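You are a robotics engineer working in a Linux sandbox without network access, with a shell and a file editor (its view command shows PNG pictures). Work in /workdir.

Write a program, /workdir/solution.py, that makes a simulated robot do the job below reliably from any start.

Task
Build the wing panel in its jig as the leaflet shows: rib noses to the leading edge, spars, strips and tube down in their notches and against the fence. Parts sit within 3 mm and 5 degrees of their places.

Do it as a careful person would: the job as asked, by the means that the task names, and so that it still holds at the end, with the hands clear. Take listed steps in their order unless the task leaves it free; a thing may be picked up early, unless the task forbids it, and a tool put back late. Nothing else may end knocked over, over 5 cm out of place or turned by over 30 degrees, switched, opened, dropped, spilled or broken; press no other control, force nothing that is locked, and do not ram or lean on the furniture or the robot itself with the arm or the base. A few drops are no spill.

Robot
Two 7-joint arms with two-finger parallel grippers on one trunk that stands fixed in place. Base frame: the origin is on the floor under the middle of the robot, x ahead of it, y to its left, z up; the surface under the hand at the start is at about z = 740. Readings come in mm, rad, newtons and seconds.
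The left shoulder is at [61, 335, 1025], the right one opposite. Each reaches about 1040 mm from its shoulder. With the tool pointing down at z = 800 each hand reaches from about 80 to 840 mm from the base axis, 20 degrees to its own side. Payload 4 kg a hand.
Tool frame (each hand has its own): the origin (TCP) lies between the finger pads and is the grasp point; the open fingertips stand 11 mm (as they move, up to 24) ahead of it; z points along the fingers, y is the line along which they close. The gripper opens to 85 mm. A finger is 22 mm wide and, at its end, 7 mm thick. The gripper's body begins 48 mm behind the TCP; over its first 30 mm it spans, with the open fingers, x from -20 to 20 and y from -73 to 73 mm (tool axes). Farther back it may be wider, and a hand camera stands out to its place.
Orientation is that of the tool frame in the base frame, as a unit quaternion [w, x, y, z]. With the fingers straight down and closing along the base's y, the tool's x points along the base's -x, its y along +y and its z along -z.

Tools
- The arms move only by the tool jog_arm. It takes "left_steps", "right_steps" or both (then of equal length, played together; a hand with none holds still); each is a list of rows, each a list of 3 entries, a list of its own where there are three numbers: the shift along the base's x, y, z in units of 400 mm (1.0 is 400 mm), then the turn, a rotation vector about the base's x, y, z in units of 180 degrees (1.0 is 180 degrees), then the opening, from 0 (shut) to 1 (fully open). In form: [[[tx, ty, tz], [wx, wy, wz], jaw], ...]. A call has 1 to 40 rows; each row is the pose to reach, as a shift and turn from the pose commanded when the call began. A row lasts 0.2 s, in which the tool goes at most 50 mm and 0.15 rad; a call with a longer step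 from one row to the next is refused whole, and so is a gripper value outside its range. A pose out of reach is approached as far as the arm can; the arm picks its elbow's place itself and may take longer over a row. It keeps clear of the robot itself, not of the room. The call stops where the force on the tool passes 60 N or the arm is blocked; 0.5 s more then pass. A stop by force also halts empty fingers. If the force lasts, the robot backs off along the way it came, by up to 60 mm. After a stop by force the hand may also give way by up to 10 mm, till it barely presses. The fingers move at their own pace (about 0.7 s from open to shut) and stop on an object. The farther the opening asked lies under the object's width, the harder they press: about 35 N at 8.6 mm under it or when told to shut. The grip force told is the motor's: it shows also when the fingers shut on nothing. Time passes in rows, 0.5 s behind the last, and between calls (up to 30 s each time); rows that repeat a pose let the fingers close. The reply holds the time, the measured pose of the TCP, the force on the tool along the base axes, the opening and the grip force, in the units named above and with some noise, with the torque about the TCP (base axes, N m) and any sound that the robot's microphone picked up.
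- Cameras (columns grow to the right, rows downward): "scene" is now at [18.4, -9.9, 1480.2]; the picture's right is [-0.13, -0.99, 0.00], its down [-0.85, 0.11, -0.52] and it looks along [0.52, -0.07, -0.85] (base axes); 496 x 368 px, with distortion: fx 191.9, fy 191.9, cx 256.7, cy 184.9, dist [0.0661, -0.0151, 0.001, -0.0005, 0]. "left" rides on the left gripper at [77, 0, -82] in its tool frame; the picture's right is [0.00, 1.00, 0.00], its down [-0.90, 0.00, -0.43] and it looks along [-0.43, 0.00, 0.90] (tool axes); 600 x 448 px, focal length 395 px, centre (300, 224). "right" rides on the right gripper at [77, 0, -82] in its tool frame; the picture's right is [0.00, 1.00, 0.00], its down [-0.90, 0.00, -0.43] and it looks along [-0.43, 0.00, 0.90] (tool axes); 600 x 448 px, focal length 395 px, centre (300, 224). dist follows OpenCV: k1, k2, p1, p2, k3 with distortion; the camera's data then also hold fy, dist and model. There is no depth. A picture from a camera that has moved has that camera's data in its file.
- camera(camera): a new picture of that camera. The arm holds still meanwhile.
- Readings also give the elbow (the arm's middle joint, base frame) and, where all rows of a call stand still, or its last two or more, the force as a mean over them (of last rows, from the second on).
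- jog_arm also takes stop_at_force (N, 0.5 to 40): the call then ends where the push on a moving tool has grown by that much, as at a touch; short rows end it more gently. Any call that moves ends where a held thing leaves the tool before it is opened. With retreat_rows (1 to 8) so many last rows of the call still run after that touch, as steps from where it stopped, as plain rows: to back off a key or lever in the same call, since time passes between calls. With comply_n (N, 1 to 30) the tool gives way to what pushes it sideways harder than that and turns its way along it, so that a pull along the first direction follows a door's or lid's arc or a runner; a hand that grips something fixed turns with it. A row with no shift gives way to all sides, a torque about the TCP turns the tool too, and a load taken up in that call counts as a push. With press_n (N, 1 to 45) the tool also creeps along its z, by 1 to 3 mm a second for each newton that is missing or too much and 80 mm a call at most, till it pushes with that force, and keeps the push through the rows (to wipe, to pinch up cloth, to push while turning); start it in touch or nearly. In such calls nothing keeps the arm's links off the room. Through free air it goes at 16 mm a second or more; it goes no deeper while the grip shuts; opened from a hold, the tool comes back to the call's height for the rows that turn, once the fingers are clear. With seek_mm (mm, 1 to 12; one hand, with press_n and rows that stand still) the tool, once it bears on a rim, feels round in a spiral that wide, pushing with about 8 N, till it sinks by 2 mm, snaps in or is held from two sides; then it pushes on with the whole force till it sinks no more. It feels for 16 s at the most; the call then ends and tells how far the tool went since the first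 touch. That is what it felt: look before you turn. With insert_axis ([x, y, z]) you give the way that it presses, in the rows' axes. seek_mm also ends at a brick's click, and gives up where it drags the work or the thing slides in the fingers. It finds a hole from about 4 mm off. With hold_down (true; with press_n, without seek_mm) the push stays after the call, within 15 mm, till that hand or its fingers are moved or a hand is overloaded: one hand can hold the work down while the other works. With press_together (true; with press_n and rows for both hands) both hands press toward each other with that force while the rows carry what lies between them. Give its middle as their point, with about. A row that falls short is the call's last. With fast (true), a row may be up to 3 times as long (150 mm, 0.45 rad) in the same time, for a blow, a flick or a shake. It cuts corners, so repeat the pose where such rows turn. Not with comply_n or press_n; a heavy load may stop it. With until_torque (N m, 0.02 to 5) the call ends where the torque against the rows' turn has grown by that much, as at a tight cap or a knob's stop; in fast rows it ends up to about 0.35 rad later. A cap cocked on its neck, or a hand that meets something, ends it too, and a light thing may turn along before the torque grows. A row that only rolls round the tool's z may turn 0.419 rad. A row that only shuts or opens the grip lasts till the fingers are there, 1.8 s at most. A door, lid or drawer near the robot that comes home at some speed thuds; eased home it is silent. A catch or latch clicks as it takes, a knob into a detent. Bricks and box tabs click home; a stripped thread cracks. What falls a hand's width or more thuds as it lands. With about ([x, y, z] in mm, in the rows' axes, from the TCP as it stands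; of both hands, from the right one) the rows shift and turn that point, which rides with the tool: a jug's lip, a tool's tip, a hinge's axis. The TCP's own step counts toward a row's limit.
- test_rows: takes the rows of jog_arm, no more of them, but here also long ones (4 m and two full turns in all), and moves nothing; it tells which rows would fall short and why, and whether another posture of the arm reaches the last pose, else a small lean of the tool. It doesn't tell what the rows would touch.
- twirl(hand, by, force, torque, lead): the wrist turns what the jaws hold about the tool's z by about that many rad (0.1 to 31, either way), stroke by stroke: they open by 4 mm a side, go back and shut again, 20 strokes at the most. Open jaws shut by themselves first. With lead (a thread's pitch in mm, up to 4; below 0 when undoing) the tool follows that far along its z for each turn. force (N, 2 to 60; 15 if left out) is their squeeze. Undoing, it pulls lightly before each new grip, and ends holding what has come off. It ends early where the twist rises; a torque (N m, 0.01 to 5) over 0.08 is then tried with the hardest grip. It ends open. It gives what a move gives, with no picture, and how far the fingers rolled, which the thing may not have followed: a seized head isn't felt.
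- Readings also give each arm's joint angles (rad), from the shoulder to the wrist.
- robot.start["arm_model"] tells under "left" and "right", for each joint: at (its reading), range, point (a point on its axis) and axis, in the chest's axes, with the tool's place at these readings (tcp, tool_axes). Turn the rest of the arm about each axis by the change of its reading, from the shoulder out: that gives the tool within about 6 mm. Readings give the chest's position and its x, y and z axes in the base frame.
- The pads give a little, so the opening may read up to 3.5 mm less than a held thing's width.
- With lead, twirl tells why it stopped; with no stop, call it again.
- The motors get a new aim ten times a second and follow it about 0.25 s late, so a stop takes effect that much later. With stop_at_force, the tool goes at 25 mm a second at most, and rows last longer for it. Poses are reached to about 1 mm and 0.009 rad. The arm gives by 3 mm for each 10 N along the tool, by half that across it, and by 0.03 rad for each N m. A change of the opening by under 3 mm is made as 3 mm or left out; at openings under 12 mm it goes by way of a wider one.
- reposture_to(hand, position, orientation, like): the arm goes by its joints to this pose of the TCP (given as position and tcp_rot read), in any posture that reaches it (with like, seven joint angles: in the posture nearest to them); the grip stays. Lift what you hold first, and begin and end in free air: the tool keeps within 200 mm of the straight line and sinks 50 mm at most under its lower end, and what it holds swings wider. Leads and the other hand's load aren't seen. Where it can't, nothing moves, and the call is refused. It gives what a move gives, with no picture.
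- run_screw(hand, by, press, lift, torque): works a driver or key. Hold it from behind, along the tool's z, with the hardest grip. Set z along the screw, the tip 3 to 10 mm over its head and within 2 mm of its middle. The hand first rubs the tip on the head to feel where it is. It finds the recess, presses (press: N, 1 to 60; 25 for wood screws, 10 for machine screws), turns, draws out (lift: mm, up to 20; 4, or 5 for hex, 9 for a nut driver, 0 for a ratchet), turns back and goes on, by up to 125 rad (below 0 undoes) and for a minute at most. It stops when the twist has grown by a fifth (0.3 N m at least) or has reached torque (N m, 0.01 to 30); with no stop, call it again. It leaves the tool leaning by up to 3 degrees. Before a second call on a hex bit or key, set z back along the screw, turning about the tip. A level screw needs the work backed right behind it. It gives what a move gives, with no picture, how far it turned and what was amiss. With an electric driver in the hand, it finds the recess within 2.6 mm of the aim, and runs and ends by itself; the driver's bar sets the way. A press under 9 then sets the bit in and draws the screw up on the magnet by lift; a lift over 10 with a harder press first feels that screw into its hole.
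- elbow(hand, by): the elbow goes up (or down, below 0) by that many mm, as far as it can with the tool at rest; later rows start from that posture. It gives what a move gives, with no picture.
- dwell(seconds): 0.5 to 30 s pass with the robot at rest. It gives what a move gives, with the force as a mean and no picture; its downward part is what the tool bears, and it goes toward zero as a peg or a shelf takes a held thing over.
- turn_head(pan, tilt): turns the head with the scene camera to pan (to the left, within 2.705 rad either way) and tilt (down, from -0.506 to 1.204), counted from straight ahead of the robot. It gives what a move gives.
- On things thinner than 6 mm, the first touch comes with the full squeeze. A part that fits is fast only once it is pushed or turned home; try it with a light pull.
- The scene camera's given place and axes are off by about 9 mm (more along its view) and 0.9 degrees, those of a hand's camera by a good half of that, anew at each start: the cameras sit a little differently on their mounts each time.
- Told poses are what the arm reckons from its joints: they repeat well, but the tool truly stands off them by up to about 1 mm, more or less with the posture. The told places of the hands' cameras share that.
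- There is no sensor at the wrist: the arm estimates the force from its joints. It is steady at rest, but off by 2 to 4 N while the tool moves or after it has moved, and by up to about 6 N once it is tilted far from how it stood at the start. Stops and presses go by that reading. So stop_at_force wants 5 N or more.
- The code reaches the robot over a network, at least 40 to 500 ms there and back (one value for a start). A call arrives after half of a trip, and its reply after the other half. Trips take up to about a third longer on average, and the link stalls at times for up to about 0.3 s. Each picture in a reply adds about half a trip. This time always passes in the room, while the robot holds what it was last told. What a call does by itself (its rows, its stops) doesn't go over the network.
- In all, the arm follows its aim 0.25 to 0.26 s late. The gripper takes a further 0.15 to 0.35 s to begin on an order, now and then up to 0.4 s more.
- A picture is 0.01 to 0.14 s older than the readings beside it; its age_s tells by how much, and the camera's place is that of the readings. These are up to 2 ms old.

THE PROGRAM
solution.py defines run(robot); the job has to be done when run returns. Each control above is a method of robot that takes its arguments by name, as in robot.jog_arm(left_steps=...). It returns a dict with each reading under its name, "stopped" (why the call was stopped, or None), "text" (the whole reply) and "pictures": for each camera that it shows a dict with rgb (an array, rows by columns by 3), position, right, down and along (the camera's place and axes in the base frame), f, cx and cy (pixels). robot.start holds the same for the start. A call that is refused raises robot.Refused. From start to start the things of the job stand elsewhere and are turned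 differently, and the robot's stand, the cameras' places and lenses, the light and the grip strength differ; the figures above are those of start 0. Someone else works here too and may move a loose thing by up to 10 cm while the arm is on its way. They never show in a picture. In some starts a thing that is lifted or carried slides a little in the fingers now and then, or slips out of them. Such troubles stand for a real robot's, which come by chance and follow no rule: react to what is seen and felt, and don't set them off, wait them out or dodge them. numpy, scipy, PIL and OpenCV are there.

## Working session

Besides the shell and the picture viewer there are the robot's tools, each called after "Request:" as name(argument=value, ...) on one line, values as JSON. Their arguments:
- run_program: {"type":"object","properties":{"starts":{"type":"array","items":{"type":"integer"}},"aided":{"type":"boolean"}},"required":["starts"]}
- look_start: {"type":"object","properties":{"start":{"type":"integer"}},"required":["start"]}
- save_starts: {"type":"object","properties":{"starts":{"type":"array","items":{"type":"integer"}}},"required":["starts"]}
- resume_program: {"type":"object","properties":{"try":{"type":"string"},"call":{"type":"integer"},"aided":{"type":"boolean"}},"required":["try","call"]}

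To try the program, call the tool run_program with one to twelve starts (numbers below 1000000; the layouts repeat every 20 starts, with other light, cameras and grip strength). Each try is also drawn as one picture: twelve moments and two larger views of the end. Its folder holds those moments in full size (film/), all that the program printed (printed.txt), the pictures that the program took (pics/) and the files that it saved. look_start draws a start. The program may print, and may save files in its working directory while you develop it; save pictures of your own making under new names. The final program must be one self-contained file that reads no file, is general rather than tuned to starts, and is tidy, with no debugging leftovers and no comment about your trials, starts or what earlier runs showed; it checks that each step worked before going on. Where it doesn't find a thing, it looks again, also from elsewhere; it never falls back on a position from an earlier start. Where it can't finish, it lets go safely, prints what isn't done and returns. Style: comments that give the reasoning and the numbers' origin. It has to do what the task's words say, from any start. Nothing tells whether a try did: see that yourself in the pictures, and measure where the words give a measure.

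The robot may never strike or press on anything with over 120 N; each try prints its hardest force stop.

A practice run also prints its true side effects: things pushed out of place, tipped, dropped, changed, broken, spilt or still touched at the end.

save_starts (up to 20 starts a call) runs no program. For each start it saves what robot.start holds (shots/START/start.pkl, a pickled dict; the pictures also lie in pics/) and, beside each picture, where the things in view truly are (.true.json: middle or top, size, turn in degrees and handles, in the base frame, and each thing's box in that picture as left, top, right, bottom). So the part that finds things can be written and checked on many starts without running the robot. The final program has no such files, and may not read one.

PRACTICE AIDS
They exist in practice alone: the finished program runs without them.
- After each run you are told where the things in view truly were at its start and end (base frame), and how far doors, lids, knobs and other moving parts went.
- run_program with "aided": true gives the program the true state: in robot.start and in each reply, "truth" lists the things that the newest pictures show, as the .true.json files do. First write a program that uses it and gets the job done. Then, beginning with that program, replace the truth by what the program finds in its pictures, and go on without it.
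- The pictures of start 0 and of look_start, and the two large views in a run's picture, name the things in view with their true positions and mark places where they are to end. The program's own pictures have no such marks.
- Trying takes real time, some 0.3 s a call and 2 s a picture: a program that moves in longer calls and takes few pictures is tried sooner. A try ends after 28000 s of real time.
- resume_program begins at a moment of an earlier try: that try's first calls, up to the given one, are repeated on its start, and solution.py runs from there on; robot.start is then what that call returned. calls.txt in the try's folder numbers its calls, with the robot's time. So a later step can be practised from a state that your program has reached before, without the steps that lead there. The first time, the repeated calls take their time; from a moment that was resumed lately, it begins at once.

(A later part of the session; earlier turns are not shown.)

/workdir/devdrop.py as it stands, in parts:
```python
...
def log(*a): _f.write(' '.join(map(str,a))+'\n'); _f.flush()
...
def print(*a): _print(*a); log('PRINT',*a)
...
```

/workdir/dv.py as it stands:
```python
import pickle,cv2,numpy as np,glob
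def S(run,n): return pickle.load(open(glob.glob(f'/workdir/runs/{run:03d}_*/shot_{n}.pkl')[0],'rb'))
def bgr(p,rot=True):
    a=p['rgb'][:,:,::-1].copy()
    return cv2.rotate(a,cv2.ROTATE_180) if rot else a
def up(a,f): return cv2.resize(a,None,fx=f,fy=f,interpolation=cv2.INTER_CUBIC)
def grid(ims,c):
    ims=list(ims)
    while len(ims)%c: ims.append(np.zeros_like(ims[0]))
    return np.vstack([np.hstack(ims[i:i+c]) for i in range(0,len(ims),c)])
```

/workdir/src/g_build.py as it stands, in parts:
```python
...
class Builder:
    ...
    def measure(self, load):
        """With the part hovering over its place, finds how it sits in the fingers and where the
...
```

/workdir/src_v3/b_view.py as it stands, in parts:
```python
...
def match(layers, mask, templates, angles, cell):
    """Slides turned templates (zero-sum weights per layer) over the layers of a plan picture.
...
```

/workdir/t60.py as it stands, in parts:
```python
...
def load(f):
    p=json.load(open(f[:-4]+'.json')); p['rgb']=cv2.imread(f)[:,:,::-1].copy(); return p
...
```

```bash
cd /workdir && cat src/f_parts.py; cat src/e_arm.py
```

```text
# ---------------------------------------------------------------------------------------------
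# The leaflet's steps.
# ---------------------------------------------------------------------------------------------
CARRY = 64.0        # a carried part's underside above the plan: 24 over the fence
HOVER = 50.0        # where it is measured: near the plan's lines, but clear of all if it has slid


class Stock:
    """Where a kind of part is laid out: the hand on that side, the middle and half size of the
    area, the height above the table, and the turns in which the parts usually lie."""

    def __init__(self, side, middle, half, rest, angles):
        self.side, self.half, self.angles = side, np.array(half, float), angles
        self.middle = np.array([*middle, rest - BOARD])


RACK = Stock("right", (-20, -380), (200, 200), 15.3, np.arange(-45, 46, 2))
RAILS = Stock("left", (0, 330), (190, 170), 12.3, np.arange(60, 121, 1))
STOCKS = {"ply": RACK, "balsa": RACK, "spar": RAILS, "strip": RAILS, "leading": RAILS,
          "trailing": RAILS,
          "tube": Stock("left", (-190, 60), (140, 330), 0, np.arange(0, 180, 3)),
          "tip": Stock("right", (-190, -160), (140, 330), 0, np.arange(0, 360, 3))}


class Part:
    """A part and how to handle it. place is its pose in the jig. The fingers may take it at any
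    of the spots along it, best first, their tips coming down to toe above its underside. In the
    jig the tips have to stay above floor; if need be the part slides the rest."""

    def __init__(self, name, kind, place, spots, toe, floor=2.0):
        self.name, self.kind, self.place = name, kind, place
        self.spots, self.toe, self.floor = spots, toe, floor
        self.solid, self.stock = SOLIDS[kind], STOCKS[kind]
        self.stick, self.rib = self.solid.long == 1, kind in ("ply", "balsa")
        self.carry = HOVER if self.rib else CARRY       # a rib does not pass over the fence
        # The ways to lay it in one place, rolled and end for end, and those that look the same.
        spine, corners = self.solid.spine, self.solid.corners
        self.variants = [spine @ Pose(R=turn("zx", (about, roll))) @ spine.inv
                         for roll in (0, 90, 180, 270) for about in (0, 180)]
        self.symmetries = [variant for variant in self.variants
                           if cKDTree(corners).query(variant(corners))[0].max() < 0.1]
        self.keyed = len(self.symmetries) < len(self.variants)
        # Spots that will do for lifting it or handing it over.
        self.holds = 0.3 * np.array([0, 1, -1, 2, -2, 3, -3]) * self.solid.box[1][self.solid.long]

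    def doubt(self, along=0.0, across=0.0, up=0.0, roll=0.0, pitch=0.0, yaw=0.0, side=0):
        """Freedoms for fit_solid, named as the part lies with that side up."""
        axes = np.abs(np.rint(self.solid.spine.R @ turn("x", side)))
        return np.r_[axes @ (along, across, up), axes @ (roll, pitch, yaw)]

    def heading(self, pose):
        return (pose @ self.solid.spine).yaw

    def distance(self, a, b):
        """How far the corner that moves most lies apart in two poses."""
        corners = self.solid.corners
        return min(np.linalg.norm((a @ same)(corners) - b(corners), axis=1).max()
                   for same in self.symmetries)

    def in_stock(self, pose):
        """Whether it rests as it was laid out."""
        return any((pose @ same).R[2, 2] > 0.96 and abs((pose @ same).p[2] - self.stock.middle[2]) < 3
                   for same in self.symmetries)


class Grip:
    """A way to hold a part: at a spot along it, from its top (side 0) or from so many degrees
    round it. With hand 180 the camera is on the other side; lean and roll tilt the hand."""

    def __init__(self, part, spot, side=0, hand=0, lean=0, roll=0):
        self.side = side
        self.final = side == 0 and spot in part.spots       # it can be put in with this grip
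        self.flat = part.rib and side % 180 != 0            # a toppled rib, taken by its edges
        frame = Pose(spot * np.eye(3)[part.solid.long], part.solid.spine.R @ turn("x", side))
        section = frame.inv(part.solid.points)
        section = section[np.abs(section[:, 0]) < 11]
        low, high = section.min(0), section.max(0)
        _, self.width, height = high - low
        # Slanted faces, as the tip has, need more room; a rib that has toppled in the rack has
        # little between its neighbours.
        room = 14 if part.kind == "tip" else 5.5 if self.flat else 9
        self.opening = self.width + room + 0.45 * abs(roll)
        toe = min(part.toe, max(height - 8, 1.2)) if side == 0 else max(height - 13, -3)
        # How much higher the fingers may stay if they meet something.
        self.spare = height - toe - min(5, height / 2)
        axes = turn("x", roll) @ hand_axes(hand, lean)
        # The pad's middle, 9 mm behind its tip, is at the spot and its lowest corner at toe.
        pad = np.array([0, (low[1] + high[1]) / 2,
                        low[2] + toe + 11 * abs(axes[2, 0]) - 9 * axes[2, 2]])
        self.point, self.up = frame(pad), frame.R @ turn("x", roll)[:, 2]
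        self.tool = frame @ Pose(pad - (FINGERTIP - 9) * axes[:, 2], axes)
        # Where the fingertips are clear of any part, and well back from there.
        self.over = self.tool.shifted(32 * self.up)
        self.away = self.over @ Pose((0, 0, -70))

    def clears(self, other):
        """Whether two hands can hold the part with these grips at once, and come and go."""
        pairs = [(self.tool, other.tool), (self.over, other.tool), (self.tool, other.over)]
        return not any(inside((b.inv @ a)(hand_points(self.opening)), hand_boxes(other.opening), 10)
                       for a, b in pairs)


def leaflet():
    """The parts in the leaflet's order."""
    y = FENCE_Y - 165.0             # the middle of a stick whose end is at the fence
    bays = [20, 60, -20, -60]       # midway between two ribs, and near a stick's middle
    crest = [13, 38, -12]           # where a rib is high and has no notch
    ends = [62, -35, -60]
    # The fence stands 5 mm from the first rib and the last rib 5 mm from the tip, too near for a
    # finger: it stays above them. The tip is held at its rear, where that rib is lowest. The
    # finger at the lower spar thickens upward and would meet the front comb.
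    return ([Part("lower spar", "spar", level(27, y, BED), bays, 1.0, floor=14.5),
             Part("rib 1", "ply", level(0, STATIONS[0], BED), crest, 16.5, floor=FENCE_TOP + 1)]
            + [Part(f"rib {k + 1}", "ply" if k < 3 else "balsa", level(0, STATIONS[k], BED),
                    crest + ends, 14.0, floor=20.5) for k in range(1, 9)]
            + [Part("leading edge", "leading", level(81.5, y, BED), bays, 0.0),
               Part("trailing edge", "trailing", level(-88, y, BED), bays, -4.0),
               Part("joiner tube", "tube", level(-1, y + 115, BED + 13), [-16, 24], 1.2),
               Part("wing tip", "tip", level(0, -181.5, BED), [-64], 3.5, floor=26.0),
               Part("top spar", "spar", level(27, y, BED + 19.7), bays, -3.0),
               Part("front strip", "strip", level(55, y, BED + 17.3), bays, -3.0),
               Part("rear strip", "strip", level(-38, y, BED + 13.3), bays, -3.0)])


# ---------------------------------------------------------------------------------------------
# The arms.
# ---------------------------------------------------------------------------------------------
CAMERA = Pose((77, 0, -82), turn("y", -25.5) @ turn("z", 90))     # in the tool's frame
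# The first six joints (degrees) with the hand ahead of its shoulder and the elbow out.
POSTURE = [-50, 45, -65, 90, 40, 80]
SWIVEL = 55.0       # how far the elbow is usually turned outward from straight up


class Arm:
    """One arm with its gripper and camera. It takes and gives poses in the jig's frame; each arm
    has its own idea of where that is, which cancels most of its errors."""

    def __init__(self, robot, side):
        self.robot, self.side = robot, side
        self.sign = 1 if side == "left" else -1
        self.reply = robot.start
        self.jig = Pose()
        self.commanded = self.pose      # in the base frame; a call's rows count from it
        self.jaw = 85.0
        self.mount, self.gains = np.zeros(6), np.full(3, 1 / 230)
        self.load = None
        # Where the camera has seen held parts (offset, skew), and how far each sighting counts.
        self.sightings, self.weights = [(0.0, 0.0)], [0.02]
        model = robot.start["arm_model"][side]
        chest = Pose(robot.start["chest position"], np.array(robot.start["chest axes"]).T)
        self.points, self.axes = chest(model["point"]), np.array(model["axis"]) @ chest.R.T
        self.zero, self.range = np.array(model["at"]), np.array(model["range"])
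        self.tool = self.pose
        self.shoulder = self.points[1]

    @property
    def pose(self):
        w, x, y, z = self.reply[self.side + "_tcp_rot"]
        return self.jig.inv @ Pose(self.reply[self.side + "_position"],
                                   Rotation.from_quat((x, y, z, w)).as_matrix())

    @property
    def aim(self):
        return self.jig.inv @ self.commanded

    @property
    def home(self):
        """The waiting place: high in front of its own shoulder, out of the other arm's way."""
        return self.jig.inv @ Pose((430, 450 * self.sign, 1010), hand_axes(180))

    @property
    def width(self):
        return self.reply[self.side + "_width"]

    def twist(self, pose):
        """About where the last joint stands (degrees), and the heading at which it is at zero:
        when the camera looks back at the shoulder, but for the 35 degrees that the elbow
        stands out to the side."""
        wrist = pose((0, 0, -WRIST)) - self.jig.inv(self.shoulder)
        middle = np.degrees(np.arctan2(wrist[1], wrist[0])) + 180 - 35 * self.sign
        return wrap(hand_angles(pose.R)[0] - middle), middle

    def angles(self, pose):
        """Yaw, lean and roll, the yaw unwound so that no turn passes the last joint's stop."""
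        return np.r_[sum(self.twist(pose)), hand_angles(pose.R)[1:]]

    def reaches(self, pose):
        """The wrist is neither too far, nor folded up, nor at the trunk, the last joint is off
        its stops, and the hand keeps away from where the other one waits."""
        tcp, wrist = self.jig(pose([(0, 0, 0), (0, 0, -WRIST)]))
        return (290 < np.linalg.norm(wrist - self.shoulder) < REACH and np.hypot(*wrist[:2]) > 240
                and abs(self.twist(pose)[0]) < 150
                and min(tcp[1] * self.sign, wrist[1] * self.sign) > -290)

    def links(self, joints):
        """For these joint angles, in the base frame: the tool's pose, and each joint's point and
        axis."""
        turns = Rotation.from_rotvec(self.axes * (joints - self.zero)[:, None]).as_matrix()
        moved, points, axes = Pose(), [], []
        for point, axis, R in zip(self.points, self.axes, turns):
            points.append(moved(point))
            axes.append(moved.R @ axis)
            moved = moved @ Pose(point - R @ point, R)
        return moved @ self.tool, np.array(points), np.array(axes)

    def posture(self, pose, swivel=SWIVEL):
        """Joint angles for the pose with the elbow out, or None if they would lie near a stop or
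        the hand would point along the forearm, where it cannot turn freely."""
        goal = self.jig @ pose
        reach = goal((0, 0, -WRIST)) - self.shoulder
        left = np.cross((0, 0, 1), reach)
        # Normal of the plane through shoulder, elbow and wrist.
        normal = Rotation.from_rotvec(-self.sign * swivel * reach / np.linalg.norm(reach),
                                      degrees=True).apply(left / np.linalg.norm(left))
        joints = np.radians(POSTURE + [-self.sign * self.twist(pose)[0]])
        for _ in range(40):
            tool, points, axes = self.links(joints)
            # An angle counts like the arc that it makes at 300 mm.
            miss = np.r_[goal.p - tool.p, 300 * Rotation.from_matrix(goal.R @ tool.R.T).as_rotvec(),
                         normal @ (self.shoulder - points[3])]
            if np.abs(miss).max() < 0.5:
                joints = np.radians(wrap(np.degrees(joints)))
                room = np.minimum(joints - self.range[:, 0], self.range[:, 1] - joints).min()
                return joints if room > 0.15 and joints[5] > 0.3 else None
            rates = np.c_[np.cross(axes, tool.p - points), 300 * axes,
                          np.cross(axes, points[3] - points) @ normal * (np.arange(7) < 3)]
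            step = np.linalg.solve(rates @ rates.T + 100 * np.eye(7), rates @ miss)
            joints = joints + step * min(1.0, 0.4 / np.abs(step).max())
        return None

    def works_at(self, pose):
        """Whether the arm moves freely at the pose and above it."""
        return all(self.reaches(at) and any(self.posture(at, swivel) is not None
                                            for swivel in (SWIVEL, 30, 80))
                   for at in (pose, pose.shifted((0, 0, 55))))

    def line(self, start, goal, pace):
        """The rows' poses from start to goal. A row may turn 0.15 rad (8.6 degrees) at the most;
        a large turn goes the way round that the last joint allows."""
        gap, a, b = start.gap(goal), self.angles(start), self.angles(goal)
        small = np.linalg.norm(gap[3:]) < 20
        turning = np.linalg.norm(gap[3:]) if small else np.abs(b - a).sum()
        count = int(np.ceil(max(1, np.linalg.norm(gap[:3]) / pace, turning / 8)))
        return [start.nudged(gap * t) if small else
                Pose(start.p + (goal.p - start.p) * t, hand_axes(*(a + (b - a) * t)))
                for t in np.arange(1, count + 1) / count]

    def mind_load(self):
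        if self.load and self.width < self.load.grip.width / 2:
            self.commanded = self.jig @ self.pose
            raise Trouble("it slipped out of the fingers")

    def go(self, *waypoints, jaw=None, pace=45.0, rest=0, stop=None):
        """Straight lines through the waypoints at pace mm a row, then rest rows standing still.
        With stop (N) it halts at a touch. Returns why the robot stopped early, or None."""
        self.jaw = self.jaw if jaw is None else jaw
        path, last = [], self.aim
        for goal in waypoints:
            path += [self.jig @ pose for pose in self.line(last, goal, pace)]
            last = goal
        path += [path[-1]] * rest
        extra = {} if stop is None else {"stop_at_force": stop}
        for first in range(0, len(path), 40):
            start, chunk = self.commanded, path[first:first + 40]
            rows = [[((pose.p - start.p) / 400).tolist(),
                     (Rotation.from_matrix(pose.R @ start.R.T).as_rotvec() / np.pi).tolist(),
                     self.jaw / 85.0] for pose in chunk]
            self.reply = self.robot.jog_arm(**{self.side + "_steps": rows}, **extra)
            self.commanded, reached = chunk[-1], self.jig @ self.pose
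            self.mind_load()
            miss = reached.gap(self.commanded)
            if self.reply["stopped"] and stop is not None and len(waypoints) == 1:
                # After a touch the commanded pose stays on the line, as far as the tool got.
                way = (path[-1].p - start.p) / max(np.linalg.norm(path[-1].p - start.p), 1e-6)
                self.commanded = Pose(start.p + way * ((reached.p - start.p) @ way), start.R)
            elif self.reply["stopped"] or max(np.linalg.norm(miss[:3]) / 8,
                                              np.linalg.norm(miss[3:]) / 2) > 1:
                self.commanded = reached
            else:
                continue
            return self.reply["stopped"] or "it fell short"
        return None

    def move(self, *waypoints, **how):
        """As go, through free air, where nothing should stop the arm."""
        stopped = self.go(*waypoints, **how)
        if stopped:
            raise Trouble(f"the {self.side} arm did not get there: {stopped}")

    def fly(self, goal, exact=True, **how):
        """To the goal by a way that stays above everything on the table."""
        if self.aim.p[2] < FLYING - 1:
            self.move(self.aim.shifted((0, 0, FLYING - self.aim.p[2])), pace=30)
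        stopped = self.go(goal.shifted((0, 0, max(0.0, FLYING - goal.p[2]))), goal, **how)
        if stopped and (exact or self.reply["stopped"]):
            raise Trouble(f"the {self.side} arm did not get there: {stopped}")

    def grip(self, opening):
        """Sets the fingers; a row that does nothing else lasts till they are there."""
        self.go(self.aim, jaw=opening, rest=2)

    def settle(self, goal, yaw_within=0.3, tries=6):
        """The arm leaves out steps under about 1 mm and 0.5 degrees, so it lands a little off, and
        differently each time that it comes from farther away. Come again till it is close."""
        self.move(goal, rest=1)
        for _ in range(tries):
            off = self.pose.p - goal.p
            spin = Rotation.from_matrix(self.pose.R @ goal.R.T).as_rotvec(degrees=True)
            if np.abs(off).max() < 0.65 and abs(spin[2]) < yaw_within and np.abs(spin).max() < 0.45:
                break
            # Half of the miss is taken for a lasting offset of the commanded pose.
            drift = Rotation.from_rotvec(spin / 2, degrees=True).as_matrix()
            self.commanded = self.jig @ Pose(self.aim.p + off / 2, drift @ self.aim.R)
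            self.move(Pose(goal.p + (0, 0, 4), turn("z", 1.3) @ goal.R), goal)

    def reposture(self, goal, swivel=SWIVEL):
        """Goes to the goal by the joints, if the robot can. Returns whether it set out."""
        joints, pose = self.posture(goal, swivel), self.jig @ goal
        if joints is None:
            return False
        x, y, z, w = Rotation.from_matrix(pose.R).as_quat()
        try:
            self.reply = self.robot.reposture_to(hand=self.side, position=pose.p.tolist(),
                                                 orientation=[w, x, y, z], like=joints.tolist())
        except self.robot.Refused:
            return False
        there = not self.reply["stopped"] and np.linalg.norm(self.pose.p - goal.p) < 8
        self.commanded = pose if there else self.jig @ self.pose
        self.mind_load()
        return True

    def swing(self, goal, swivel=SWIVEL):
        """To a pose high above the table by the joints. Along straight lines the elbow drifts to
        where it likes; this way the posture is always a good one."""
        # On the way the tool may sink 50 mm.
        if self.aim.p[2] < FLYING + 29:
            self.go(self.aim.shifted((0, 0, FLYING + 30 - self.aim.p[2])), pace=30)
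        # A turn that is too wide for one swing can mostly be made by way of the waiting place.
        if not (self.reposture(goal, swivel)
                or self.reposture(self.home) and self.reposture(goal, swivel)):
            self.fly(goal, exact=False)

    def look(self):
        picture = self.robot.camera(camera=self.side)["pictures"][self.side]
        self.gains = white_balance(picture["rgb"], self.gains)
        return View(picture, self.jig, self.pose, self.width, self.mount, self.gains)

    def look_at(self, target, offset, yaw=180.0, show=None):
        """A picture of the target from about target + offset, the hand's heading about yaw, with
        the points show in it if that can be. Out of reach, the hand turns about the line of
        sight and draws toward its waiting place."""
        distance = np.linalg.norm(offset)
        homeward = (self.home.p - target - offset) * (1, 1, 0)
        homeward *= distance / max(np.linalg.norm(homeward), 1.0)
        options = []
        for step in np.arange(0, 1, 0.08):
            way = -(offset + step * homeward)
            way /= np.linalg.norm(way)
            for spin in range(-90, 91, 15):
                x, y, z = turn("z", -yaw - spin) @ way
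                # The middle of what the fingers leave free lies 14 degrees off the tool's axis.
                roll = np.arcsin(np.clip(y / 0.97, -1, 1))
                lean = np.arctan2(x, -z) - np.arctan2(0.243, 0.97 * np.cos(roll))
                axes = hand_axes(yaw + spin, np.degrees(lean), np.degrees(roll))
                pose = Pose(target - distance * way - axes @ CAMERA.p, axes)
                pose = pose.shifted(way * max(0.0, FLYING + 25 - pose.p[2]) / way[2])
                if axes[2, 2] < -0.7 and self.reaches(pose):
                    q = (pose @ CAMERA).inv([target] if show is None else show)
                    # The free part of the picture, in focal lengths from its middle.
                    outside = (np.abs(q[:, :2] / q[:, 2:] - (0, -0.17)) - (0.73, 0.37)).max()
                    options.append((step + abs(spin) / 150 + 4 * max(outside, 0), pose))
        for _, pose in sorted(options, key=lambda option: option[0]):
            if self.posture(pose) is not None:
                self.swing(pose)
                # Pictures are a little older than the readings, so come to rest first.
                self.go(self.aim, jaw=85.0, rest=2)
                return self.look()
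        raise Trouble(f"the {self.side} hand cannot get a view of that place")
```

```bash
cd /workdir && cat tl.py | head -50; cat t50.py; python t50.py 027_start133 558 564; python t50.py 027_start133 387 392;  python t50.py 027_start133 427 432
```

```text
import pickle,time,glob
exec(''.join(open(f).read() for f in sorted(glob.glob('/workdir/src/[a-y]_*.py'))))
np.set_printoptions(precision=2,suppress=True,linewidth=170)
from dv import up,grid
def show(im): return np.clip(im[:,:,::-1],0,255).astype(np.uint8).copy()
KIND={'plywood rib':'ply','balsa rib':'balsa','trailing edge':'trailing','leading edge':'leading','carbon strip':'strip','spruce spar':'spar','brass joiner tube':'tube','wing tip':'tip'}
PARTS={p.name:p for p in leaflet()}
def things(T): return T['things'] if isinstance(T,dict) else T
def tpose(t): return level(*t['centre'][:2],t['foot_top_z'][0],t['yaw']+90)
def draw(v,solid,pose,z=1,im=None,col=(0,0,255),others=()):
    im=up(show(v.rgb),z) if im is None else im
    p,t=solid.edges(v,pose,others)
    for q in v.pixels(pose(p)): cv2.circle(im,tuple(np.rint(((q+0.5)*z-0.5)*16).astype(int).tolist()),10,col,-1,cv2.LINE_AA,4)
    return im
class Run:
    def __init__(s,name):
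        s.name=name; d=pickle.load(open(f'/workdir/runs/{name}/data.pkl','rb')); s.views=d['views']; s.fits=d['fits']; s.calls=d.get('calls'); s.c={}
    def v(s,n):
        if n not in s.c:
            r=s.views[n]; p=dict(r['pic']); p['rgb']=cv2.imdecode(p['rgb'],1)
            if len(s.c)>30: s.c.clear()
            s.c[n]=View(p,Pose(*r['jig']),Pose(*r['tool']),r['width'],r['mount'],r['gains'])
        return s.c[n]
    def truth(s,n,kind):
        r=s.views[n]; return [Pose(*r['jig']).inv@tpose(t) for t in r['truth'] or [] if KIND.get(t['name'])==kind]
    def sheet(s,ns,c=2,f='v/a.png',z=1):
        cv2.imwrite(f,up(grid([cv2.putText(show(s.v(n).rgb),f"{n} {s.views[n]['part']} {s.views[n]['step']}",(5,20),0,0.6,(0,0,255),2) for n in ns],c),z))
def others(f): return [(Pose(p,R),Solid(o,h,Pose(fp,fR),50)) for p,R,o,h,fp,fR in f['others']]
def runs(pat): return [Run(f.split('/')[-2]) for f in sorted(glob.glob(f'/workdir/runs/{pat}/data.pkl'))]
import pickle,sys,numpy as np
from scipy.spatial.transform import Rotation
np.set_printoptions(precision=1,suppress=True,linewidth=200)
run,a,b=sys.argv[1],int(sys.argv[2]),int(sys.argv[3])
D=pickle.load(open(f'runs/{run}/data.pkl','rb'))
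for c in D['calls']:
    if a<=c['n']<=b:
        kw=c['kw']; rep=c['rep']
        side=kw.get('hand') or ([k[:-6] for k in kw if k.endswith('_steps')] or [kw.get('camera')])[0]
        if c['call']=='camera': print(c['n'],'camera',side); continue
        rows=kw.get(side+'_steps')
        print(c['n'],c['step'],c['call'],side,len(rows) if rows else np.array(kw['position']),np.array(rows[-1][0])*400 if rows else np.degrees(kw['like']).round(),(np.array(rows[-1][1])*180).round() if rows else '','->',np.array(rep[side+'_position']),np.degrees(rep[side+'_joint angles']).round(),rep[side+'_width'],str(rep.get('stopped'))[:60])
558 feel_fence jog_arm left 14 [ -42.8 -275.    -0.3] [ -0.  -0. -95.] -> [516.4  56.9 835.8] [ -2.  64. -71.  84.  61.  76.  16.] 8.1 None
559 feel_fence jog_arm left 2 [  0.  -0. -14.] [0. 0. 0.] -> [516.5  57.7 822.2] [ -2.  65. -70.  85.  62.  74.  16.] 8.1 None
560 feel_fence jog_arm left 2 [ 0.1 -0.3  0. ] [ 0.  0. -0.] -> [516.4  56.9 822.5] [ -2.  65. -70.  85.  62.  75.  16.] 8.1 None
561 feel_fence jog_arm left 5 [  0.   0. -22.] [ 0.  0. -0.] -> [516.6  56.6 799.6] [ -1.  66. -68.  85.  63.  72.  15.] 8.1 None
562 feel_fence jog_arm left 30 [ 0. 18.  0.] [ 0.  0. -0.] -> [517.   60.6 800.3] [ -2.  67. -69.  86.  64.  73.  15.] 8.1 stopped in row 9 (left hand): the force on the tool changed 
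563 feel_fence jog_arm left 3 [-0.  -2.9 22. ] [ 0.  0. -0.] -> [516.8  57.8 822.4] [ -2.  65. -70.  85.  62.  75.  16.] 8.1 None
564 measure jog_arm left 4 [117.    2.9   0. ] [0. 0. 0.] -> [633.7  60.1 822.3] [  3.  72. -69.  57.  63.  83.  35.] 8.1 None
387 feel_fence jog_arm left 14 [ -37.4 -335.2    0.1] [  0.   0. -95.] -> [517.4  58.3 840.5] [ -1.  60. -66.  83.  56.  73.  19.] 12.1 None
388 feel_fence jog_arm left 2 [  0.   0. -14.] [ 0. -0.  0.] -> [517.1  57.7 826.2] [ -0.  61. -65.  84.  57.  72.  19.] 12.1 None
389 feel_fence jog_arm left 5 [  0.   0. -22.] [-0.  0.  0.] -> [516.9  57.  804.8] [ -0.  63. -64.  85.  59.  70.  17.] 12.1 None
390 feel_fence jog_arm left 30 [ 0. 18.  0.] [-0. -0.  0.] -> [516.9  63.1 804.6] [ -1.  63. -64.  86.  59.  69.  17.] 12.1 stopped in row 11 (left hand): the force on the tool changed
391 feel_fence jog_arm left 3 [-0.  -2.9 22. ] [0. 0. 0.] -> [517.1  59.4 826.7] [ -1.  61. -65.  84.  57.  71.  19.] 12.1 None
392 measure jog_arm left 4 [117.    2.8   0. ] [-0.  0. -0.] -> [633.5  62.5 826.1] [  4.  69. -62.  57.  57.  81.  37.] 12.1 None
427 feel_fence jog_arm left 15 [ -33.7 -377.4   -0.4] [ -0.  -0. -95.] -> [517.2  56.7 835.2] [ -1.  61. -66.  84.  57.  72.  18.] 24.8 None
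428 feel_fence jog_arm left 2 [  0.   0. -14.] [ 0. -0.  0.] -> [516.5  56.7 821.6] [ -1.  62. -65.  85.  58.  70.  18.] 24.8 None
429 feel_fence jog_arm left 5 [  0.   0. -22.] [-0.  0.  0.] -> [517.   56.8 799.4] [ -0.  63. -63.  86.  59.  68.  17.] 24.8 None
430 feel_fence jog_arm left 30 [ 0. 18.  0.] [ 0. -0. -0.] -> [516.7  65.2 800. ] [ -2.  63. -64.  87.  59.  68.  17.] 24.8 stopped in row 19 (left hand): the force on the tool changed
431 feel_fence jog_arm left 3 [-0.  -3.1 22. ] [ 0. -0. -0.] -> [516.9  62.6 821.5] [ -1.  61. -64.  85.  57.  70.  18.] 24.8 None
432 measure jog_arm left 2 [2. 3. 0.] [-0. -0. -0.] -> [518.9  65.1 821.2] [ -1.  61. -64.  85.  57.  70.  19.] 24.8 None
```

```bash
cd /workdir && cat > t70.py <<'E'
import pickle,sys,glob,numpy as np,re
np.set_printoptions(precision=1,suppress=True,linewidth=200)
rows=[]
for pat in sys.argv[1:]:
  for f in sorted(glob.glob(f'runs/{pat}/log.txt')):
    L=open(f).read().split('\n'); part=None
    for i,l in enumerate(L):
        m=re.match(r'\d+s call \d+ (.*)',l)
        if m: part=m.group(1)
        if l.startswith('   fence'):
            e=float(l.split()[1])
            for k in L[i+1:i+5]:
                m=re.search(r'fit measure.*T\[\s*(\S+)\s+(\S+)\s+(\S+)\s*\] y(\S+)',k)
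                if m:
                    y=float(m.group(2))*(1 if abs(int(m.group(4)))<90 else -1); rows.append((f.split('/')[1],part,e,y)); break
Y=np.array([r[3] for r in rows]); print(len(Y),np.median(Y),np.percentile(Y,[1,5,25,75,95,99]))
for r in rows:
    if abs(r[3]-np.median(Y))>1.2: print(r)
E
python t70.py '022*' '023*' '024*' '027*'
python - <<'E'
import pickle,numpy as np
D=pickle.load(open('/workdir/runs/027_start133/data.pkl','rb'))
for c in D['calls']:
    if c['step']=='feel_fence' and (c['kw'].get('stop_at_force')): print(c['n'],c['part'],c['kw'].get('stop_at_force'),c['rep']['left_position'],c['rep']['left_contact_force'],c['rep']['left_torque'],c['rep']['stopped'])
E
```

```text
223 -0.2 [-2.5 -1.3 -0.7  0.4  1.3  2. ]
('022_start45', 'trailing edge', -1.17, -1.8)
('022_start45', 'joiner tube', -0.48, -2.2)
('022_start46', 'rear strip', -0.86, 1.2)
('022_start53', 'lower spar', 0.05, 1.3)
('022_start54', 'lower spar', 2.56, 1.5)
('022_start54', 'trailing edge', 3.01, 1.1)
('022_start54', 'top spar', 2.3, 1.5)
('022_start57', 'rear strip', -3.74, 2.5)
('022_start58', 'joiner tube', 2.62, 1.7)
('022_start60', 'joiner tube', 0.32, 1.2)
('023_start65', 'top spar', -2.93, -4.7)
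('024_start71', 'lower spar', -0.79, -1.5)
('024_start76', 'lower spar', 2.23, 1.3)
('024_start77', 'lower spar', 2.3, 1.8)
('024_start77', 'top spar', 0.86, -1.7)
('024_start77', 'front strip', 0.83, -1.6)
('027_start133', 'leading edge', 3.4, -2.6)
('027_start133', 'top spar', 5.36, -3.6)
('027_start138', 'front strip', -0.31, -1.6)
('027_start139', 'lower spar', 2.58, 2.2)
('027_start139', 'leading edge', 3.35, 2.0)
('027_start139', 'joiner tube', -0.4, 1.6)
('027_start139', 'top spar', 2.52, 1.3)
('027_start139', 'front strip', 2.65, 1.5)
('027_start139', 'rear strip', 2.19, 1.1)
('027_start142', 'leading edge', -0.1, 1.1)
('027_start142', 'front strip', 0.75, 1.2)
79 lower spar 8 [516.6, 57.1, 805.0] [-1.3, 0.4, -0.2] [-0.08, -0.26, -0.04] None
80 lower spar 5 [516.3, 65.7, 805.6] [0.2, -1.9, 0.2] [-0.14, -0.17, -0.18] stopped in row 19 (left hand): the force on the tool changed by as much as was asked; the commanded pose now lies on the row's line, as far along as the tool got
389 leading edge 8 [516.9, 57.0, 804.8] [-2.4, 1.5, 0.8] [-0.25, -0.28, -0.06] None
390 leading edge 5 [516.9, 63.1, 804.6] [0.4, -1.3, -2.0] [0.05, 0.0, -0.16] stopped in row 11 (left hand): the force on the tool changed by as much as was asked; the commanded pose now lies on the row's line, as far along as the tool got
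429 trailing edge 8 [517.0, 56.8, 799.4] [-2.3, 0.7, 2.0] [-0.15, -0.4, 0.03] None
430 trailing edge 5 [516.7, 65.2, 800.0] [0.8, -0.1, 1.1] [-0.17, -0.02, -0.01] stopped in row 19 (left hand): the force on the tool changed by as much as was asked; the commanded pose now lies on the row's line, as far along as the tool got
494 joiner tube 8 [516.6, 136.6, 804.5] [0.1, -0.6, -0.1] [0.01, -0.16, -0.13] None
495 joiner tube 5 [516.7, 144.2, 805.3] [-0.2, -1.4, 0.8] [-0.17, 0.03, -0.1] stopped in row 19 (left hand): the force on the tool changed by as much as was asked; the commanded pose now lies on the row's line, as far along as the tool got
561 top spar 8 [516.6, 56.6, 799.6] [0.4, 1.7, 1.7] [-0.27, -0.06, -0.04] None
562 top spar 5 [517.0, 60.6, 800.3] [-0.9, -0.9, 1.4] [0.04, -0.19, -0.01] stopped in row 9 (left hand): the force on the tool changed by as much as was asked; the commanded pose now lies on the row's line, as far along as the tool got
595 front strip 8 [516.8, 57.3, 800.6] [0.9, -1.6, 1.7] [0.09, 0.16, -0.09] None
596 front strip 5 [515.9, 63.9, 801.1] [1.8, -3.0, -0.5] [0.1, 0.2, -0.17] stopped in row 18 (left hand): the force on the tool changed by as much as was asked; the commanded pose now lies on the row's line, as far along as the tool got
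631 rear strip 8 [516.3, 56.9, 801.1] [0.3, -0.1, 0.8] [-0.01, 0.1, -0.21] None
632 rear strip 5 [516.8, 64.6, 802.0] [-1.0, -1.2, 0.1] [-0.1, -0.28, -0.06] stopped in row 20 (left hand): the force on the tool changed by as much as was asked; the commanded pose now lies on the row's line, as far along as the tool got
```

```bash
cd /workdir && for f in runs/02[2347]*/log.txt; do awk -v f=$(basename $(dirname $f)) '/s call/{p=($0~/wing tip/)} p&&/^   lower/{printf "%s %s\n",f,$0} p&&/UNSEATED/{print f,"UNSEATED"}' $f; done | cut -c1-130; for s in 134 136 141; do echo == $s; awk '/s call/{p=($0~/wing tip/)} p' runs/027_start$s/log.txt | head -16 | cut -c1-150; done
```

```text
022_start45    lower 482 0.15 [ 0.51 -0.07 13.6  -0.17 -0.03  0.06] [2.6, 1.5, 1.0] 27.3 
022_start46    lower 521 1.66 [-0.16 -0.67 17.87 -0.04  0.08 -0.04] [2.3, 1.6, 2.1] 26.8 
022_start46 UNSEATED
022_start46    lower 566 1.94 [ 1.54 -0.06 15.84 -0.11 -0.34  0.05] [2.6, 0.9, 4.1] 26.8 
022_start53    lower 494 0.94 [ 0.5   0.19 14.17  0.   -0.23 -0.08] [0.5, -1.8, 2.6] 26.9 
022_start54    lower 539 0.02 [ 0.16 -0.44 14.07 -0.09 -0.02 -0.08] [1.3, -0.8, -0.1] 26.3 
022_start55    lower 661 -0.39 [-0.02  0.19 12.67 -0.11 -0.03  0.04] [1.2, -0.9, 0.4] 26.7 
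022_start56    lower 529 3.08 [ 0.76 -0.31 16.35  0.12 -0.33  0.01] [0.1, 0.6, 3.6] 27.2 
022_start57    lower 590 3.66 [-0.83 -0.02 17.58 -0.11  0.14 -0.04] [3.9, -1.2, 0.5] 26.9 
022_start58    lower 572 2.66 [ 1.03  0.24 16.87  0.34 -0.48  0.1 ] [0.7, 1.3, 4.6] 26.8 
022_start59    lower 538 2.57 [ 1.28  0.12 14.47  0.   -0.37 -0.12] [0.9, 1.8, 3.1] 27.2 
022_start60    lower 500 0.79 [ 1.48  0.08 14.17  0.   -0.27 -0.05] [0.8, 2.2, 0.9] 27.2 
023_start64    lower 982 0.05 [ 0.04 -0.32 14.25  0.   -0.3   0.  ] [-0.3, -2.1, 1.1] 27.3 
023_start65    lower 619 2.31 [ 0.84 -0.   15.99  0.02 -0.43 -0.12] [2.5, -1.3, 4.5] 26.9 
024_start72    lower 873 2.17 [ 1.43 -0.13 16.52  0.01 -0.39 -0.17] [-2.7, 2.3, 4.6] 27.1 
024_start73    lower 1099 0.1 [ 0.32 -0.59 14.13 -0.34  0.11  0.1 ] [-0.4, 2.3, 1.6] 26.7 
024_start77    lower 836 1.91 [ 1.38  0.31 15.5   0.12 -0.2  -0.06] [1.8, 0.8, 5.1] 26.8 
027_start130    lower 528 0.0 [ 0.16  0.26 13.   -0.12  0.04 -0.04] [-1.7, 1.0, 1.0] 26.7 
027_start131    lower 529 2.14 [ 1.31  0.35 16.58 -0.11 -0.4   0.08] [0.9, -0.7, 4.8] 27.2 
027_start132    lower 522 1.16 [ 0.76 -0.05 15.81  0.07 -0.06  0.05] [0.4, 0.3, 3.8] 26.7 
027_start133    lower 535 -0.2 [ 0.07  0.2  13.79  0.12  0.09 -0.06] [0.4, 0.9, 0.4] 26.7 
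027_start134    lower 527 3.2 [-0.21  0.24 16.51 -0.   -0.04 -0.07] [0.6, -1.2, -0.1] 26.6 
027_start134 UNSEATED
027_start134    lower 808 3.2 [-0.24  0.04 17.17  0.    0.21  0.04] [0.5, -0.4, 0.5] 27.4 
027_start135    lower 575 1.45 [ 0.76 -0.19 14.51 -0.11 -0.38 -0.01] [2.8, 1.0, 2.3] 26.9 
027_start136    lower 529 3.79 [-0.13  0.11 17.77  0.   -0.33  0.01] [-0.9, 1.5, 5.4] 27.2 
027_start136 UNSEATED
027_start136    lower 754 0.1 [ 0.59 -0.24 13.49 -0.11 -0.22 -0.05] [0.7, 1.9, 0.0] 27.2 
027_start137    lower 530 0.02 [ 0.51  0.18 12.28  0.12 -0.01  0.07] [1.6, -0.4, -0.2] 27.2 
027_start138    lower 603 0.54 [ 0.38 -0.2  16.2   0.01  0.05 -0.12] [0.1, -0.8, -0.4] 26.9 
027_start139    lower 597 0.81 [ 0.74  0.26 13.63 -0.23 -0.24 -0.02] [2.6, 0.8, 1.2] 27.4 
027_start141    lower 629 3.95 [-0.02 -0.59 18.07 -0.35 -0.46 -0.05] [-1.1, -1.8, 5.9] 26.8 
027_start141 UNSEATED
027_start141    lower 680 2.26 [ 1.33  0.01 16.23 -0.22 -0.42 -0.06] [1.0, -1.4, 3.5] 27.2 
027_start142    lower 656 -1.03 [-0.24 -0.17 13.05  0.12  0.3   0.13] [-0.4, 0.0, 0.3] 26.9 
== 134
1034s call 503 wing tip
   spot 102 tip [(0.65, -182, -190, -72), (0.06, -168, -474, 180), (0.06, -208, -186, 132)]
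   examine 103 1.43 [1.43] [-0.42  0.16  0.    0.    0.   -0.12] 
   grip right side 0 [108.  28.  -0.] [-64.   1.  17.]
   fit last_look [104] [ 3.45 -0.13  0.    0.    0.    0.23] [0.67 0.17] 
    clasp 517 26.6 [-0.1  0.3 -0.2] [0.9, -1.0, 0.5]
   jig 106 [0.49 0.44 0.63 0.   0.   0.  ] 0.0
   fit measure [105] [-0.33  0.    0.88 -0.    1.48 -0.  ] [0.82 0.49] 
   fit measure [106] [ 3.86 -0.51  0.    0.   -0.    1.39] [0.55 0.73] 
    STOP 527 lower the force on the tool changed by as much
   lower 527 3.2 [-0.21  0.24 16.51 -0.   -0.04 -0.07] [0.6, -1.2, -0.1] 26.6 
   fit seated [107] [ 0.56  0.   -2.73  0.   -1.39  0.  ] [0.21 0.35] 
   fit seated [107] [0.39 0.   0.86 0.   4.12 0.  ] [0.23 0.25] 
   UNSEATED wing tip
   strays 108 17 [(0.46, [-5, -179, 24, -1, -1, -42], ''), (0.39, [16, -188, 17, -2, 6, -70], '')]
   refine 111 0.5 [-5, -178, 25, -1, 0, -38] 
== 136
1025s call 504 wing tip
   spot 101 tip [(0.66, -178, -192, -66), (0.06, -206, -186, 138), (0.05, -228, -96, 129)]
   examine 102 1.44 [1.44] [ 0.09  0.29  0.    0.    0.   -0.04] 
   grip right side 0 [114.  -0.   0.] [-64.   1.  12.]
   fit last_look [103] [ 1.18 -0.34  0.    0.    0.    0.03] [0.75 0.03] 
    clasp 517 27.2 [-0.3  0.4 -0.1] [-0.3, 1.9, 0.8]
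   jig 105 [ 0.3   0.06 -0.12 -0.05  0.   -0.02] 1.0
   fit measure [104] [-0.74  0.    1.12  0.    0.53  0.  ] [0.74 0.85] 
   fit measure [105] [ 2.22 -0.91  0.   -0.    0.    0.46] [0.61 0.  ] 
   lower 529 3.79 [-0.13  0.11 17.77  0.   -0.33  0.01] [-0.9, 1.5, 5.4] 27.2 
   fit seated [106] [0.15 0.   1.3  0.   1.18 0.  ] [0.31 0.41] 
   fit seated [106] [0.23 0.   6.74 0.   0.09 0.  ] [0.41 0.31] 
   UNSEATED wing tip
   strays 107 16 [(0.5, [1, -181, 24, -1, 0, -44], ''), (0.43, [18, -188, 20, 0, 4, -76], '')]
   refine 110 0.52 [1, -181, 24, -1, 0, -42] 
   inspect 1.28 [0, -181, 24, -1, 0, -39] 
== 141
1194s call 604 wing tip
   spot 124 tip [(0.01, -180, -90, -78), (0.0, -56, 22, 87), (0.0, -88, -92, -84)]
   spot 125 tip [(0.27, -180, -92, -78), (0.0, -192, -438, 105), (0.0, -146, -416, -27)]
   examine 126 1.53 [1.53] [-2.32 -0.98  0.    0.    0.   -0.88] 
   FIND 613 [-181, -90, -12, -79, 0, 0] 
   grip right side 0 [101.  12.   0.] [-64.   1.  15.]
   fit last_look [127] [0.8  0.35 0.   0.   0.   0.21] [0.72 0.1 ] 
    clasp 619 26.8 [0.1 0.1 0.1] [1.1, -1.8, -0.7]
   jig 129 [-0.2   0.08 -0.01  0.    0.01  0.  ] 0.0
   fit measure [128] [ 0.58  0.    1.39 -0.    1.37  0.  ] [0.81 0.92] 
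   fit measure [129] [ 2.94 -0.82  0.   -0.   -0.    1.22] [0.71 0.35] 
   lower 629 3.95 [-0.02 -0.59 18.07 -0.35 -0.46 -0.05] [-1.1, -1.8, 5.9] 26.8 
   fit seated [130] [-3.68  0.    5.02  0.    0.26  0.  ] [0.39 0.42] 
   fit seated [130] [-3.7   0.    5.02  0.    0.27  0.  ] [0.39 0.42] 
   UNSEATED wing tip
   strays 131 12 [(0.46, [-3, -184, 30, -1, 5, -15], ''), (0.41, [26, -188, 27, 2, 2, -58], '')]
```

```bash
cd /workdir && cat src/c_solid.py; sed -n 1,104p src/a_head.py | grep -n -i "tip\|peg\|JIG_BOX" 
```

```text
# ---------------------------------------------------------------------------------------------
# The parts' shapes, and how to fit them to a picture.
# ---------------------------------------------------------------------------------------------
class Solid:
    """An outline (x, z) drawn out along y to either side; frame sets it into the part's axes."""

    def __init__(self, outline, half, frame=Pose(), step=2.0):
        a = np.array(outline, float)
        if (a[:, 0] * np.roll(a[:, 1], -1) - a[:, 1] * np.roll(a[:, 0], -1)).sum() < 0:
            a = a[::-1]
        self.outline, self.half, self.frame = a, half, frame
        corner = np.insert(a, 1, 0.0, axis=1)
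        run = np.roll(corner, -1, 0) - corner
        length = np.linalg.norm(run, axis=1)
        run /= length[:, None]
        normal = np.c_[run[:, 2], run[:, 1], -run[:, 0]]
        y = np.array([0.0, 1.0, 0.0])

        def spread(span):
            count = max(1, int(span / step))
            return (np.arange(count) + 0.5) / count * span

        # Each row: a point on an edge, the edge's direction and the two faces that meet there.
        rows = []
        for i in range(len(a)):
            if length[i] > 2.5:
                rows += [(corner[i] + t * run[i] + side * half * y, run[i], normal[i], side * y)
                         for side in (-1, 1) for t in spread(length[i])]
            if normal[i] @ normal[i - 1] < 0.9:
                rows += [(corner[i] + (t - half) * y, y, normal[i], normal[i - 1])
                         for t in spread(2 * half)]
        rows = np.array(rows)
        self.points = frame(rows[:, 0])
        self.tangents, self.faces = rows[:, 1] @ frame.R.T, rows[:, 2:] @ frame.R.T
        self.corners = frame(np.r_[corner - half * y, corner + half * y])
        self.box = self.corners.min(0), self.corners.max(0)
        self.long = int(np.argmax(self.box[1] - self.box[0]))       # the axis it is longest along
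        # At its middle, with x along it.
        self.spine = Pose(np.mean(self.box, 0), turn("z", 90 if self.long else 180))

    def meets(self, a, b):
        """Whether two poses lie so near that they can only be sightings of one and the same."""
        return np.linalg.norm(a(self.spine.p) - b(self.spine.p)) < 17

    def hides(self, eye, points):
        """Which points (in the part's axes) lie behind this solid, seen from the eye."""
        eye, points = self.frame.inv(eye), self.frame.inv(points)
        ray = eye - points
        ray[np.abs(ray) < 1e-9] = 1e-9
        # Cut each ray to the slab between the end faces, then meet it with the outline.
        ends = (np.array([-self.half, self.half]) - points[:, 1:2]) / ray[:, 1:2]
        enter, leave = np.maximum(ends.min(1), 0)[:, None], ends.max(1)[:, None]
        start, ray = points[:, None, ::2], ray[:, None, ::2]
        side = np.roll(self.outline, -1, 0) - self.outline

        def cross(a, b):
            return a[..., 0] * b[..., 1] - a[..., 1] * b[..., 0]

        slant = cross(ray, side)
        slant[np.abs(slant) < 1e-12] = 1e-12
        t, s = cross(self.outline - start, side) / slant, cross(self.outline - start, ray) / slant
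        meets = (s >= 0) & (s < 1) & (t > enter)
        return (enter < leave)[:, 0] & ((meets & (t < leave)).any(1) | (meets.sum(1) % 2 == 1))

    def edges(self, view, pose, others=()):
        """Points on the edges that the view shows, with their directions, in the part's axes."""
        eye = pose.inv(view.camera.p)
        sight = eye - self.points
        sight /= np.linalg.norm(sight, axis=1, keepdims=True)
        seen = (self.faces @ sight[..., None] > 0).any((1, 2))
        seen &= ~self.hides(eye, self.points + 0.05 * self.faces.sum(1))
        seen &= view.sees(pose(self.points), 1.5)
        for at, solid in others:
            seen[seen] = ~solid.hides(at.inv(view.camera.p), at.inv(pose(self.points[seen])))
        return self.points[seen], self.tangents[seen]


def rib_outline(notches):
    """The airfoil, with chamfered notches (middle, width, floor) in its top and one for the
    lower spar in its flat bottom."""
    xs = np.array([-75, -55, -33, -20, -7, 5, 12, 22, 33, 42, 50, 60, 68, 75.0])
    zs = np.array([9.5, 14.8, 20.3, 23.5, 25.5, 27, 27.5, 27.5, 27, 26, 24.7, 22, 18.5, 14.5])
    top = [(x, z) for x, z in zip(xs, zs) if all(abs(x - m) > w / 2 + 1.5 for m, w, _ in notches)]
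    for middle, width, floor in notches:
        for side in (-1, 1):
            x = middle + side * width / 2
            top += [(x + side, np.interp(x + side, xs, zs)),
                    (x + side * 1e-3, np.interp(x, xs, zs) - 1), (x, floor)]
    bottom = [(75, 0), (32.3, 0), (31.3, 1), (31.3, 8.2), (22.7, 8.2), (22.7, 1), (21.7, 0), (-75, 0)]
    return sorted(top) + bottom


def stick(outline, length=330.0):
    return Solid(outline, length / 2, step=3.0)


def block(low, high):
    (x0, y0, z0), (x1, y1, z1) = low, high
    return Solid([(x0, z0), (x1, z0), (x1, z1), (x0, z1)], abs(y1 - y0) / 2,
                 Pose((0, (y0 + y1) / 2, 0)), step=50.0)


def square(side):
    return [(-side / 2, 0), (side / 2, 0), (side / 2, side), (-side / 2, side)]


NOTCHES = [(27.0, 8.6, 19.7), (55.0, 6.6, 17.3), (-38.0, 6.6, 13.3)]
SOLIDS = {
    "balsa": Solid(rib_outline(NOTCHES), 1.5),
    "ply": Solid(rib_outline(NOTCHES + [(-1.0, 8.7, 13.0)]), 1.5),
    "spar": stick(square(8)),
    "strip": stick(square(6)),
    "tube": stick(square(8), 100.0),
    "leading": stick([(-6, 0), (2, 0), (6, 4), (6, 10), (2, 14), (-6, 14)]),
    "trailing": stick([(-12.5, 0), (12.5, 0), (12.5, 9), (-12.5, 3)]),
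    "tip": Solid([(87.7, 0), (76.2, 21), (42, 31.4), (-14, 32.4), (-69, 25.5), (-97.5, 12.4), (-100.5, 0)],
                 6.0, Pose((0, 15, 6), turn("x", 90))),
}


def contrast_profiles(view, points, tangents, reach):
    """How fast the colour changes across edges, in quarter pixels out to reach."""
    uv, across, values = view.profiles(points, tangents, reach + 3, view.tone)
    slope = gaussian_filter1d(values, 3.0, axis=1, order=1) * 4
    return uv, across, np.linalg.norm(slope, axis=2)[:, 12:-12]


def fit_solid(views, solid, pose, doubt, pivot=(0, 0, 0), others=()):
    """Fits a solid's edges to the views, starting from pose. doubt is how far that may be off:
    along the part's axes (mm) and about them at the pivot (degrees); 0 holds that freedom.
    Returns the pose and how clearly its edges show there (0 to 1): those along the part, and
    those across it."""
    doubt, pivot = np.array(doubt, float), Pose(pivot)
    free = np.flatnonzero(doubt)
    start = pose

    def moved(pose, d):
        full = np.zeros(6)
        full[free] = d
        return (pose @ pivot).nudged(full) @ pivot.inv

    def observe(pose, reach):
        """Contrast across each edge, and how many pixels each freedom moves that edge."""
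        out = []
        for view in views:
            points, tangents = solid.edges(view, pose, others)
            uv, across, contrast = contrast_profiles(view, pose(points), tangents @ pose.R.T, reach)
            rates = [((view.pixels(moved(pose, 0.01 * d)(points)) - uv) * across).sum(1) * 100
                     for d in np.eye(len(free))]
            out.append((contrast, np.array(rates).T, tangents))
        return [np.concatenate(column) for column in zip(*out)]

    # First search the whole doubt for the most contrast: sideways and turning, then lengthwise,
    # then in height and pitch, then in roll.
    along, across = solid.long, 1 - solid.long
    for group in 2 * [(across, 5), (along,), (2, 3 + across), (3 + along, across)]:
        if group[0] not in free:
            continue
        which = np.flatnonzero(np.isin(free, group))
        span = doubt[free[which]]
        sway = np.abs(observe(pose, 1)[1][:, which]) * span
        if len(sway) < 12:
            return pose, np.zeros(2)
        rows = np.flatnonzero(sway.sum(1) > 0.3 * sway.sum(1).max())
        rows = rows[::max(1, len(rows) // 120)]
        reach = int(min(sway.sum(1).max(), 80)) + 3
        contrast, rates, _ = observe(pose, reach)
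        gain = gaussian_filter1d(np.minimum(contrast[rows], 0.12), 2.0, axis=1)
        gain = np.pad(gain - gain.mean(1, keepdims=True), ((0, 0), (1, 1)))
        trials = np.stack(np.meshgrid(*[np.linspace(-1, 1, 2 * int(np.clip(n, 2, 60)) + 1)
                                        for n in sway.max(0)]), -1).reshape(-1, len(which))
        at = np.rint(4 * ((trials * span) @ rates[rows][:, which].T + reach)).astype(int) + 1
        score = gain[np.arange(len(rows)), np.clip(at, 0, gain.shape[1] - 1)].mean(1)
        # Among equals the nearer one wins.
        d = np.zeros(len(free))
        d[which] = span * trials[np.argmax(score * (1 - 0.1 * (trials ** 2).mean(1)))]
        pose = moved(pose, d)
    # Then to a fraction of a pixel.
    for reach in (2.5, 1.5):
        contrast, rates, tangents = observe(pose, reach)
        if len(rates) < 12:
            return pose, np.zeros(2)
        offset, strength = peaks(contrast)
        weight = np.clip(strength / 0.05, 0, 1) * (strength > 0.015)
        drift = (start @ pivot).gap(pose @ pivot)[free]
        fit = least_squares(lambda d: np.r_[weight * (rates @ d - offset),
                                            0.4 * (drift + d) / doubt[free]],
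                            np.zeros(len(free)), loss="cauchy", f_scale=0.4)
        pose = moved(pose, fit.x)
    found = np.clip(strength / 0.04, 0, 1) * np.exp(-2 * (rates @ fit.x - offset) ** 2)
    lengthwise = np.abs(tangents[:, along]) > 0.7
    return pose, np.array([found[rows].mean() if rows.any() else 0.0
                           for rows in (lengthwise, ~lengthwise)])


def find_ends(view, solid, pose, reach=25):
    """Moves a stick along itself to where its long edges begin and end. Its short end edges alone
    are easily mistaken for those of the mat."""
    points, tangents = solid.edges(view, pose)
    lines = np.unique(points[np.abs(tangents[:, 1]) > 0.9] * (1, 0, 1), axis=0)
    if not len(lines):
        return pose
    half = round(solid.half)
    ys = np.arange(-half - reach - 10, half + reach + 11)
    points = pose((lines[:, None] + np.outer(ys, (0, 1, 0))).reshape(-1, 3))
    contrast = np.minimum(contrast_profiles(view, points, pose.R[:, 1], 1)[2].max(1), 0.06)
    contrast = np.where(view.sees(points), contrast, 0.03).reshape(len(lines), -1).mean(0)
    beyond = np.abs(ys[reach:-reach]) - half
    score = np.correlate(contrast, -np.sign(beyond) * (np.abs(beyond) <= 10))
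    return pose @ Pose((0, score.argmax() - reach, 0))
19:BED = 9.7                       # floor of the comb slots, the saddles and the tip's pads
28:JIG_BOXES = ([((x - 5, -166, -1), (x + 5, 167, 18.7)) for x in COMBS]
38:FINGERTIP = 24.0                # ahead of the TCP with the fingers nearly shut
40:FLYING = 100.0                  # TCP above the plan: the fingertips clear the fence by 35
96:    swings the fingertips that way, and roll tilts the line along which they close."""
```

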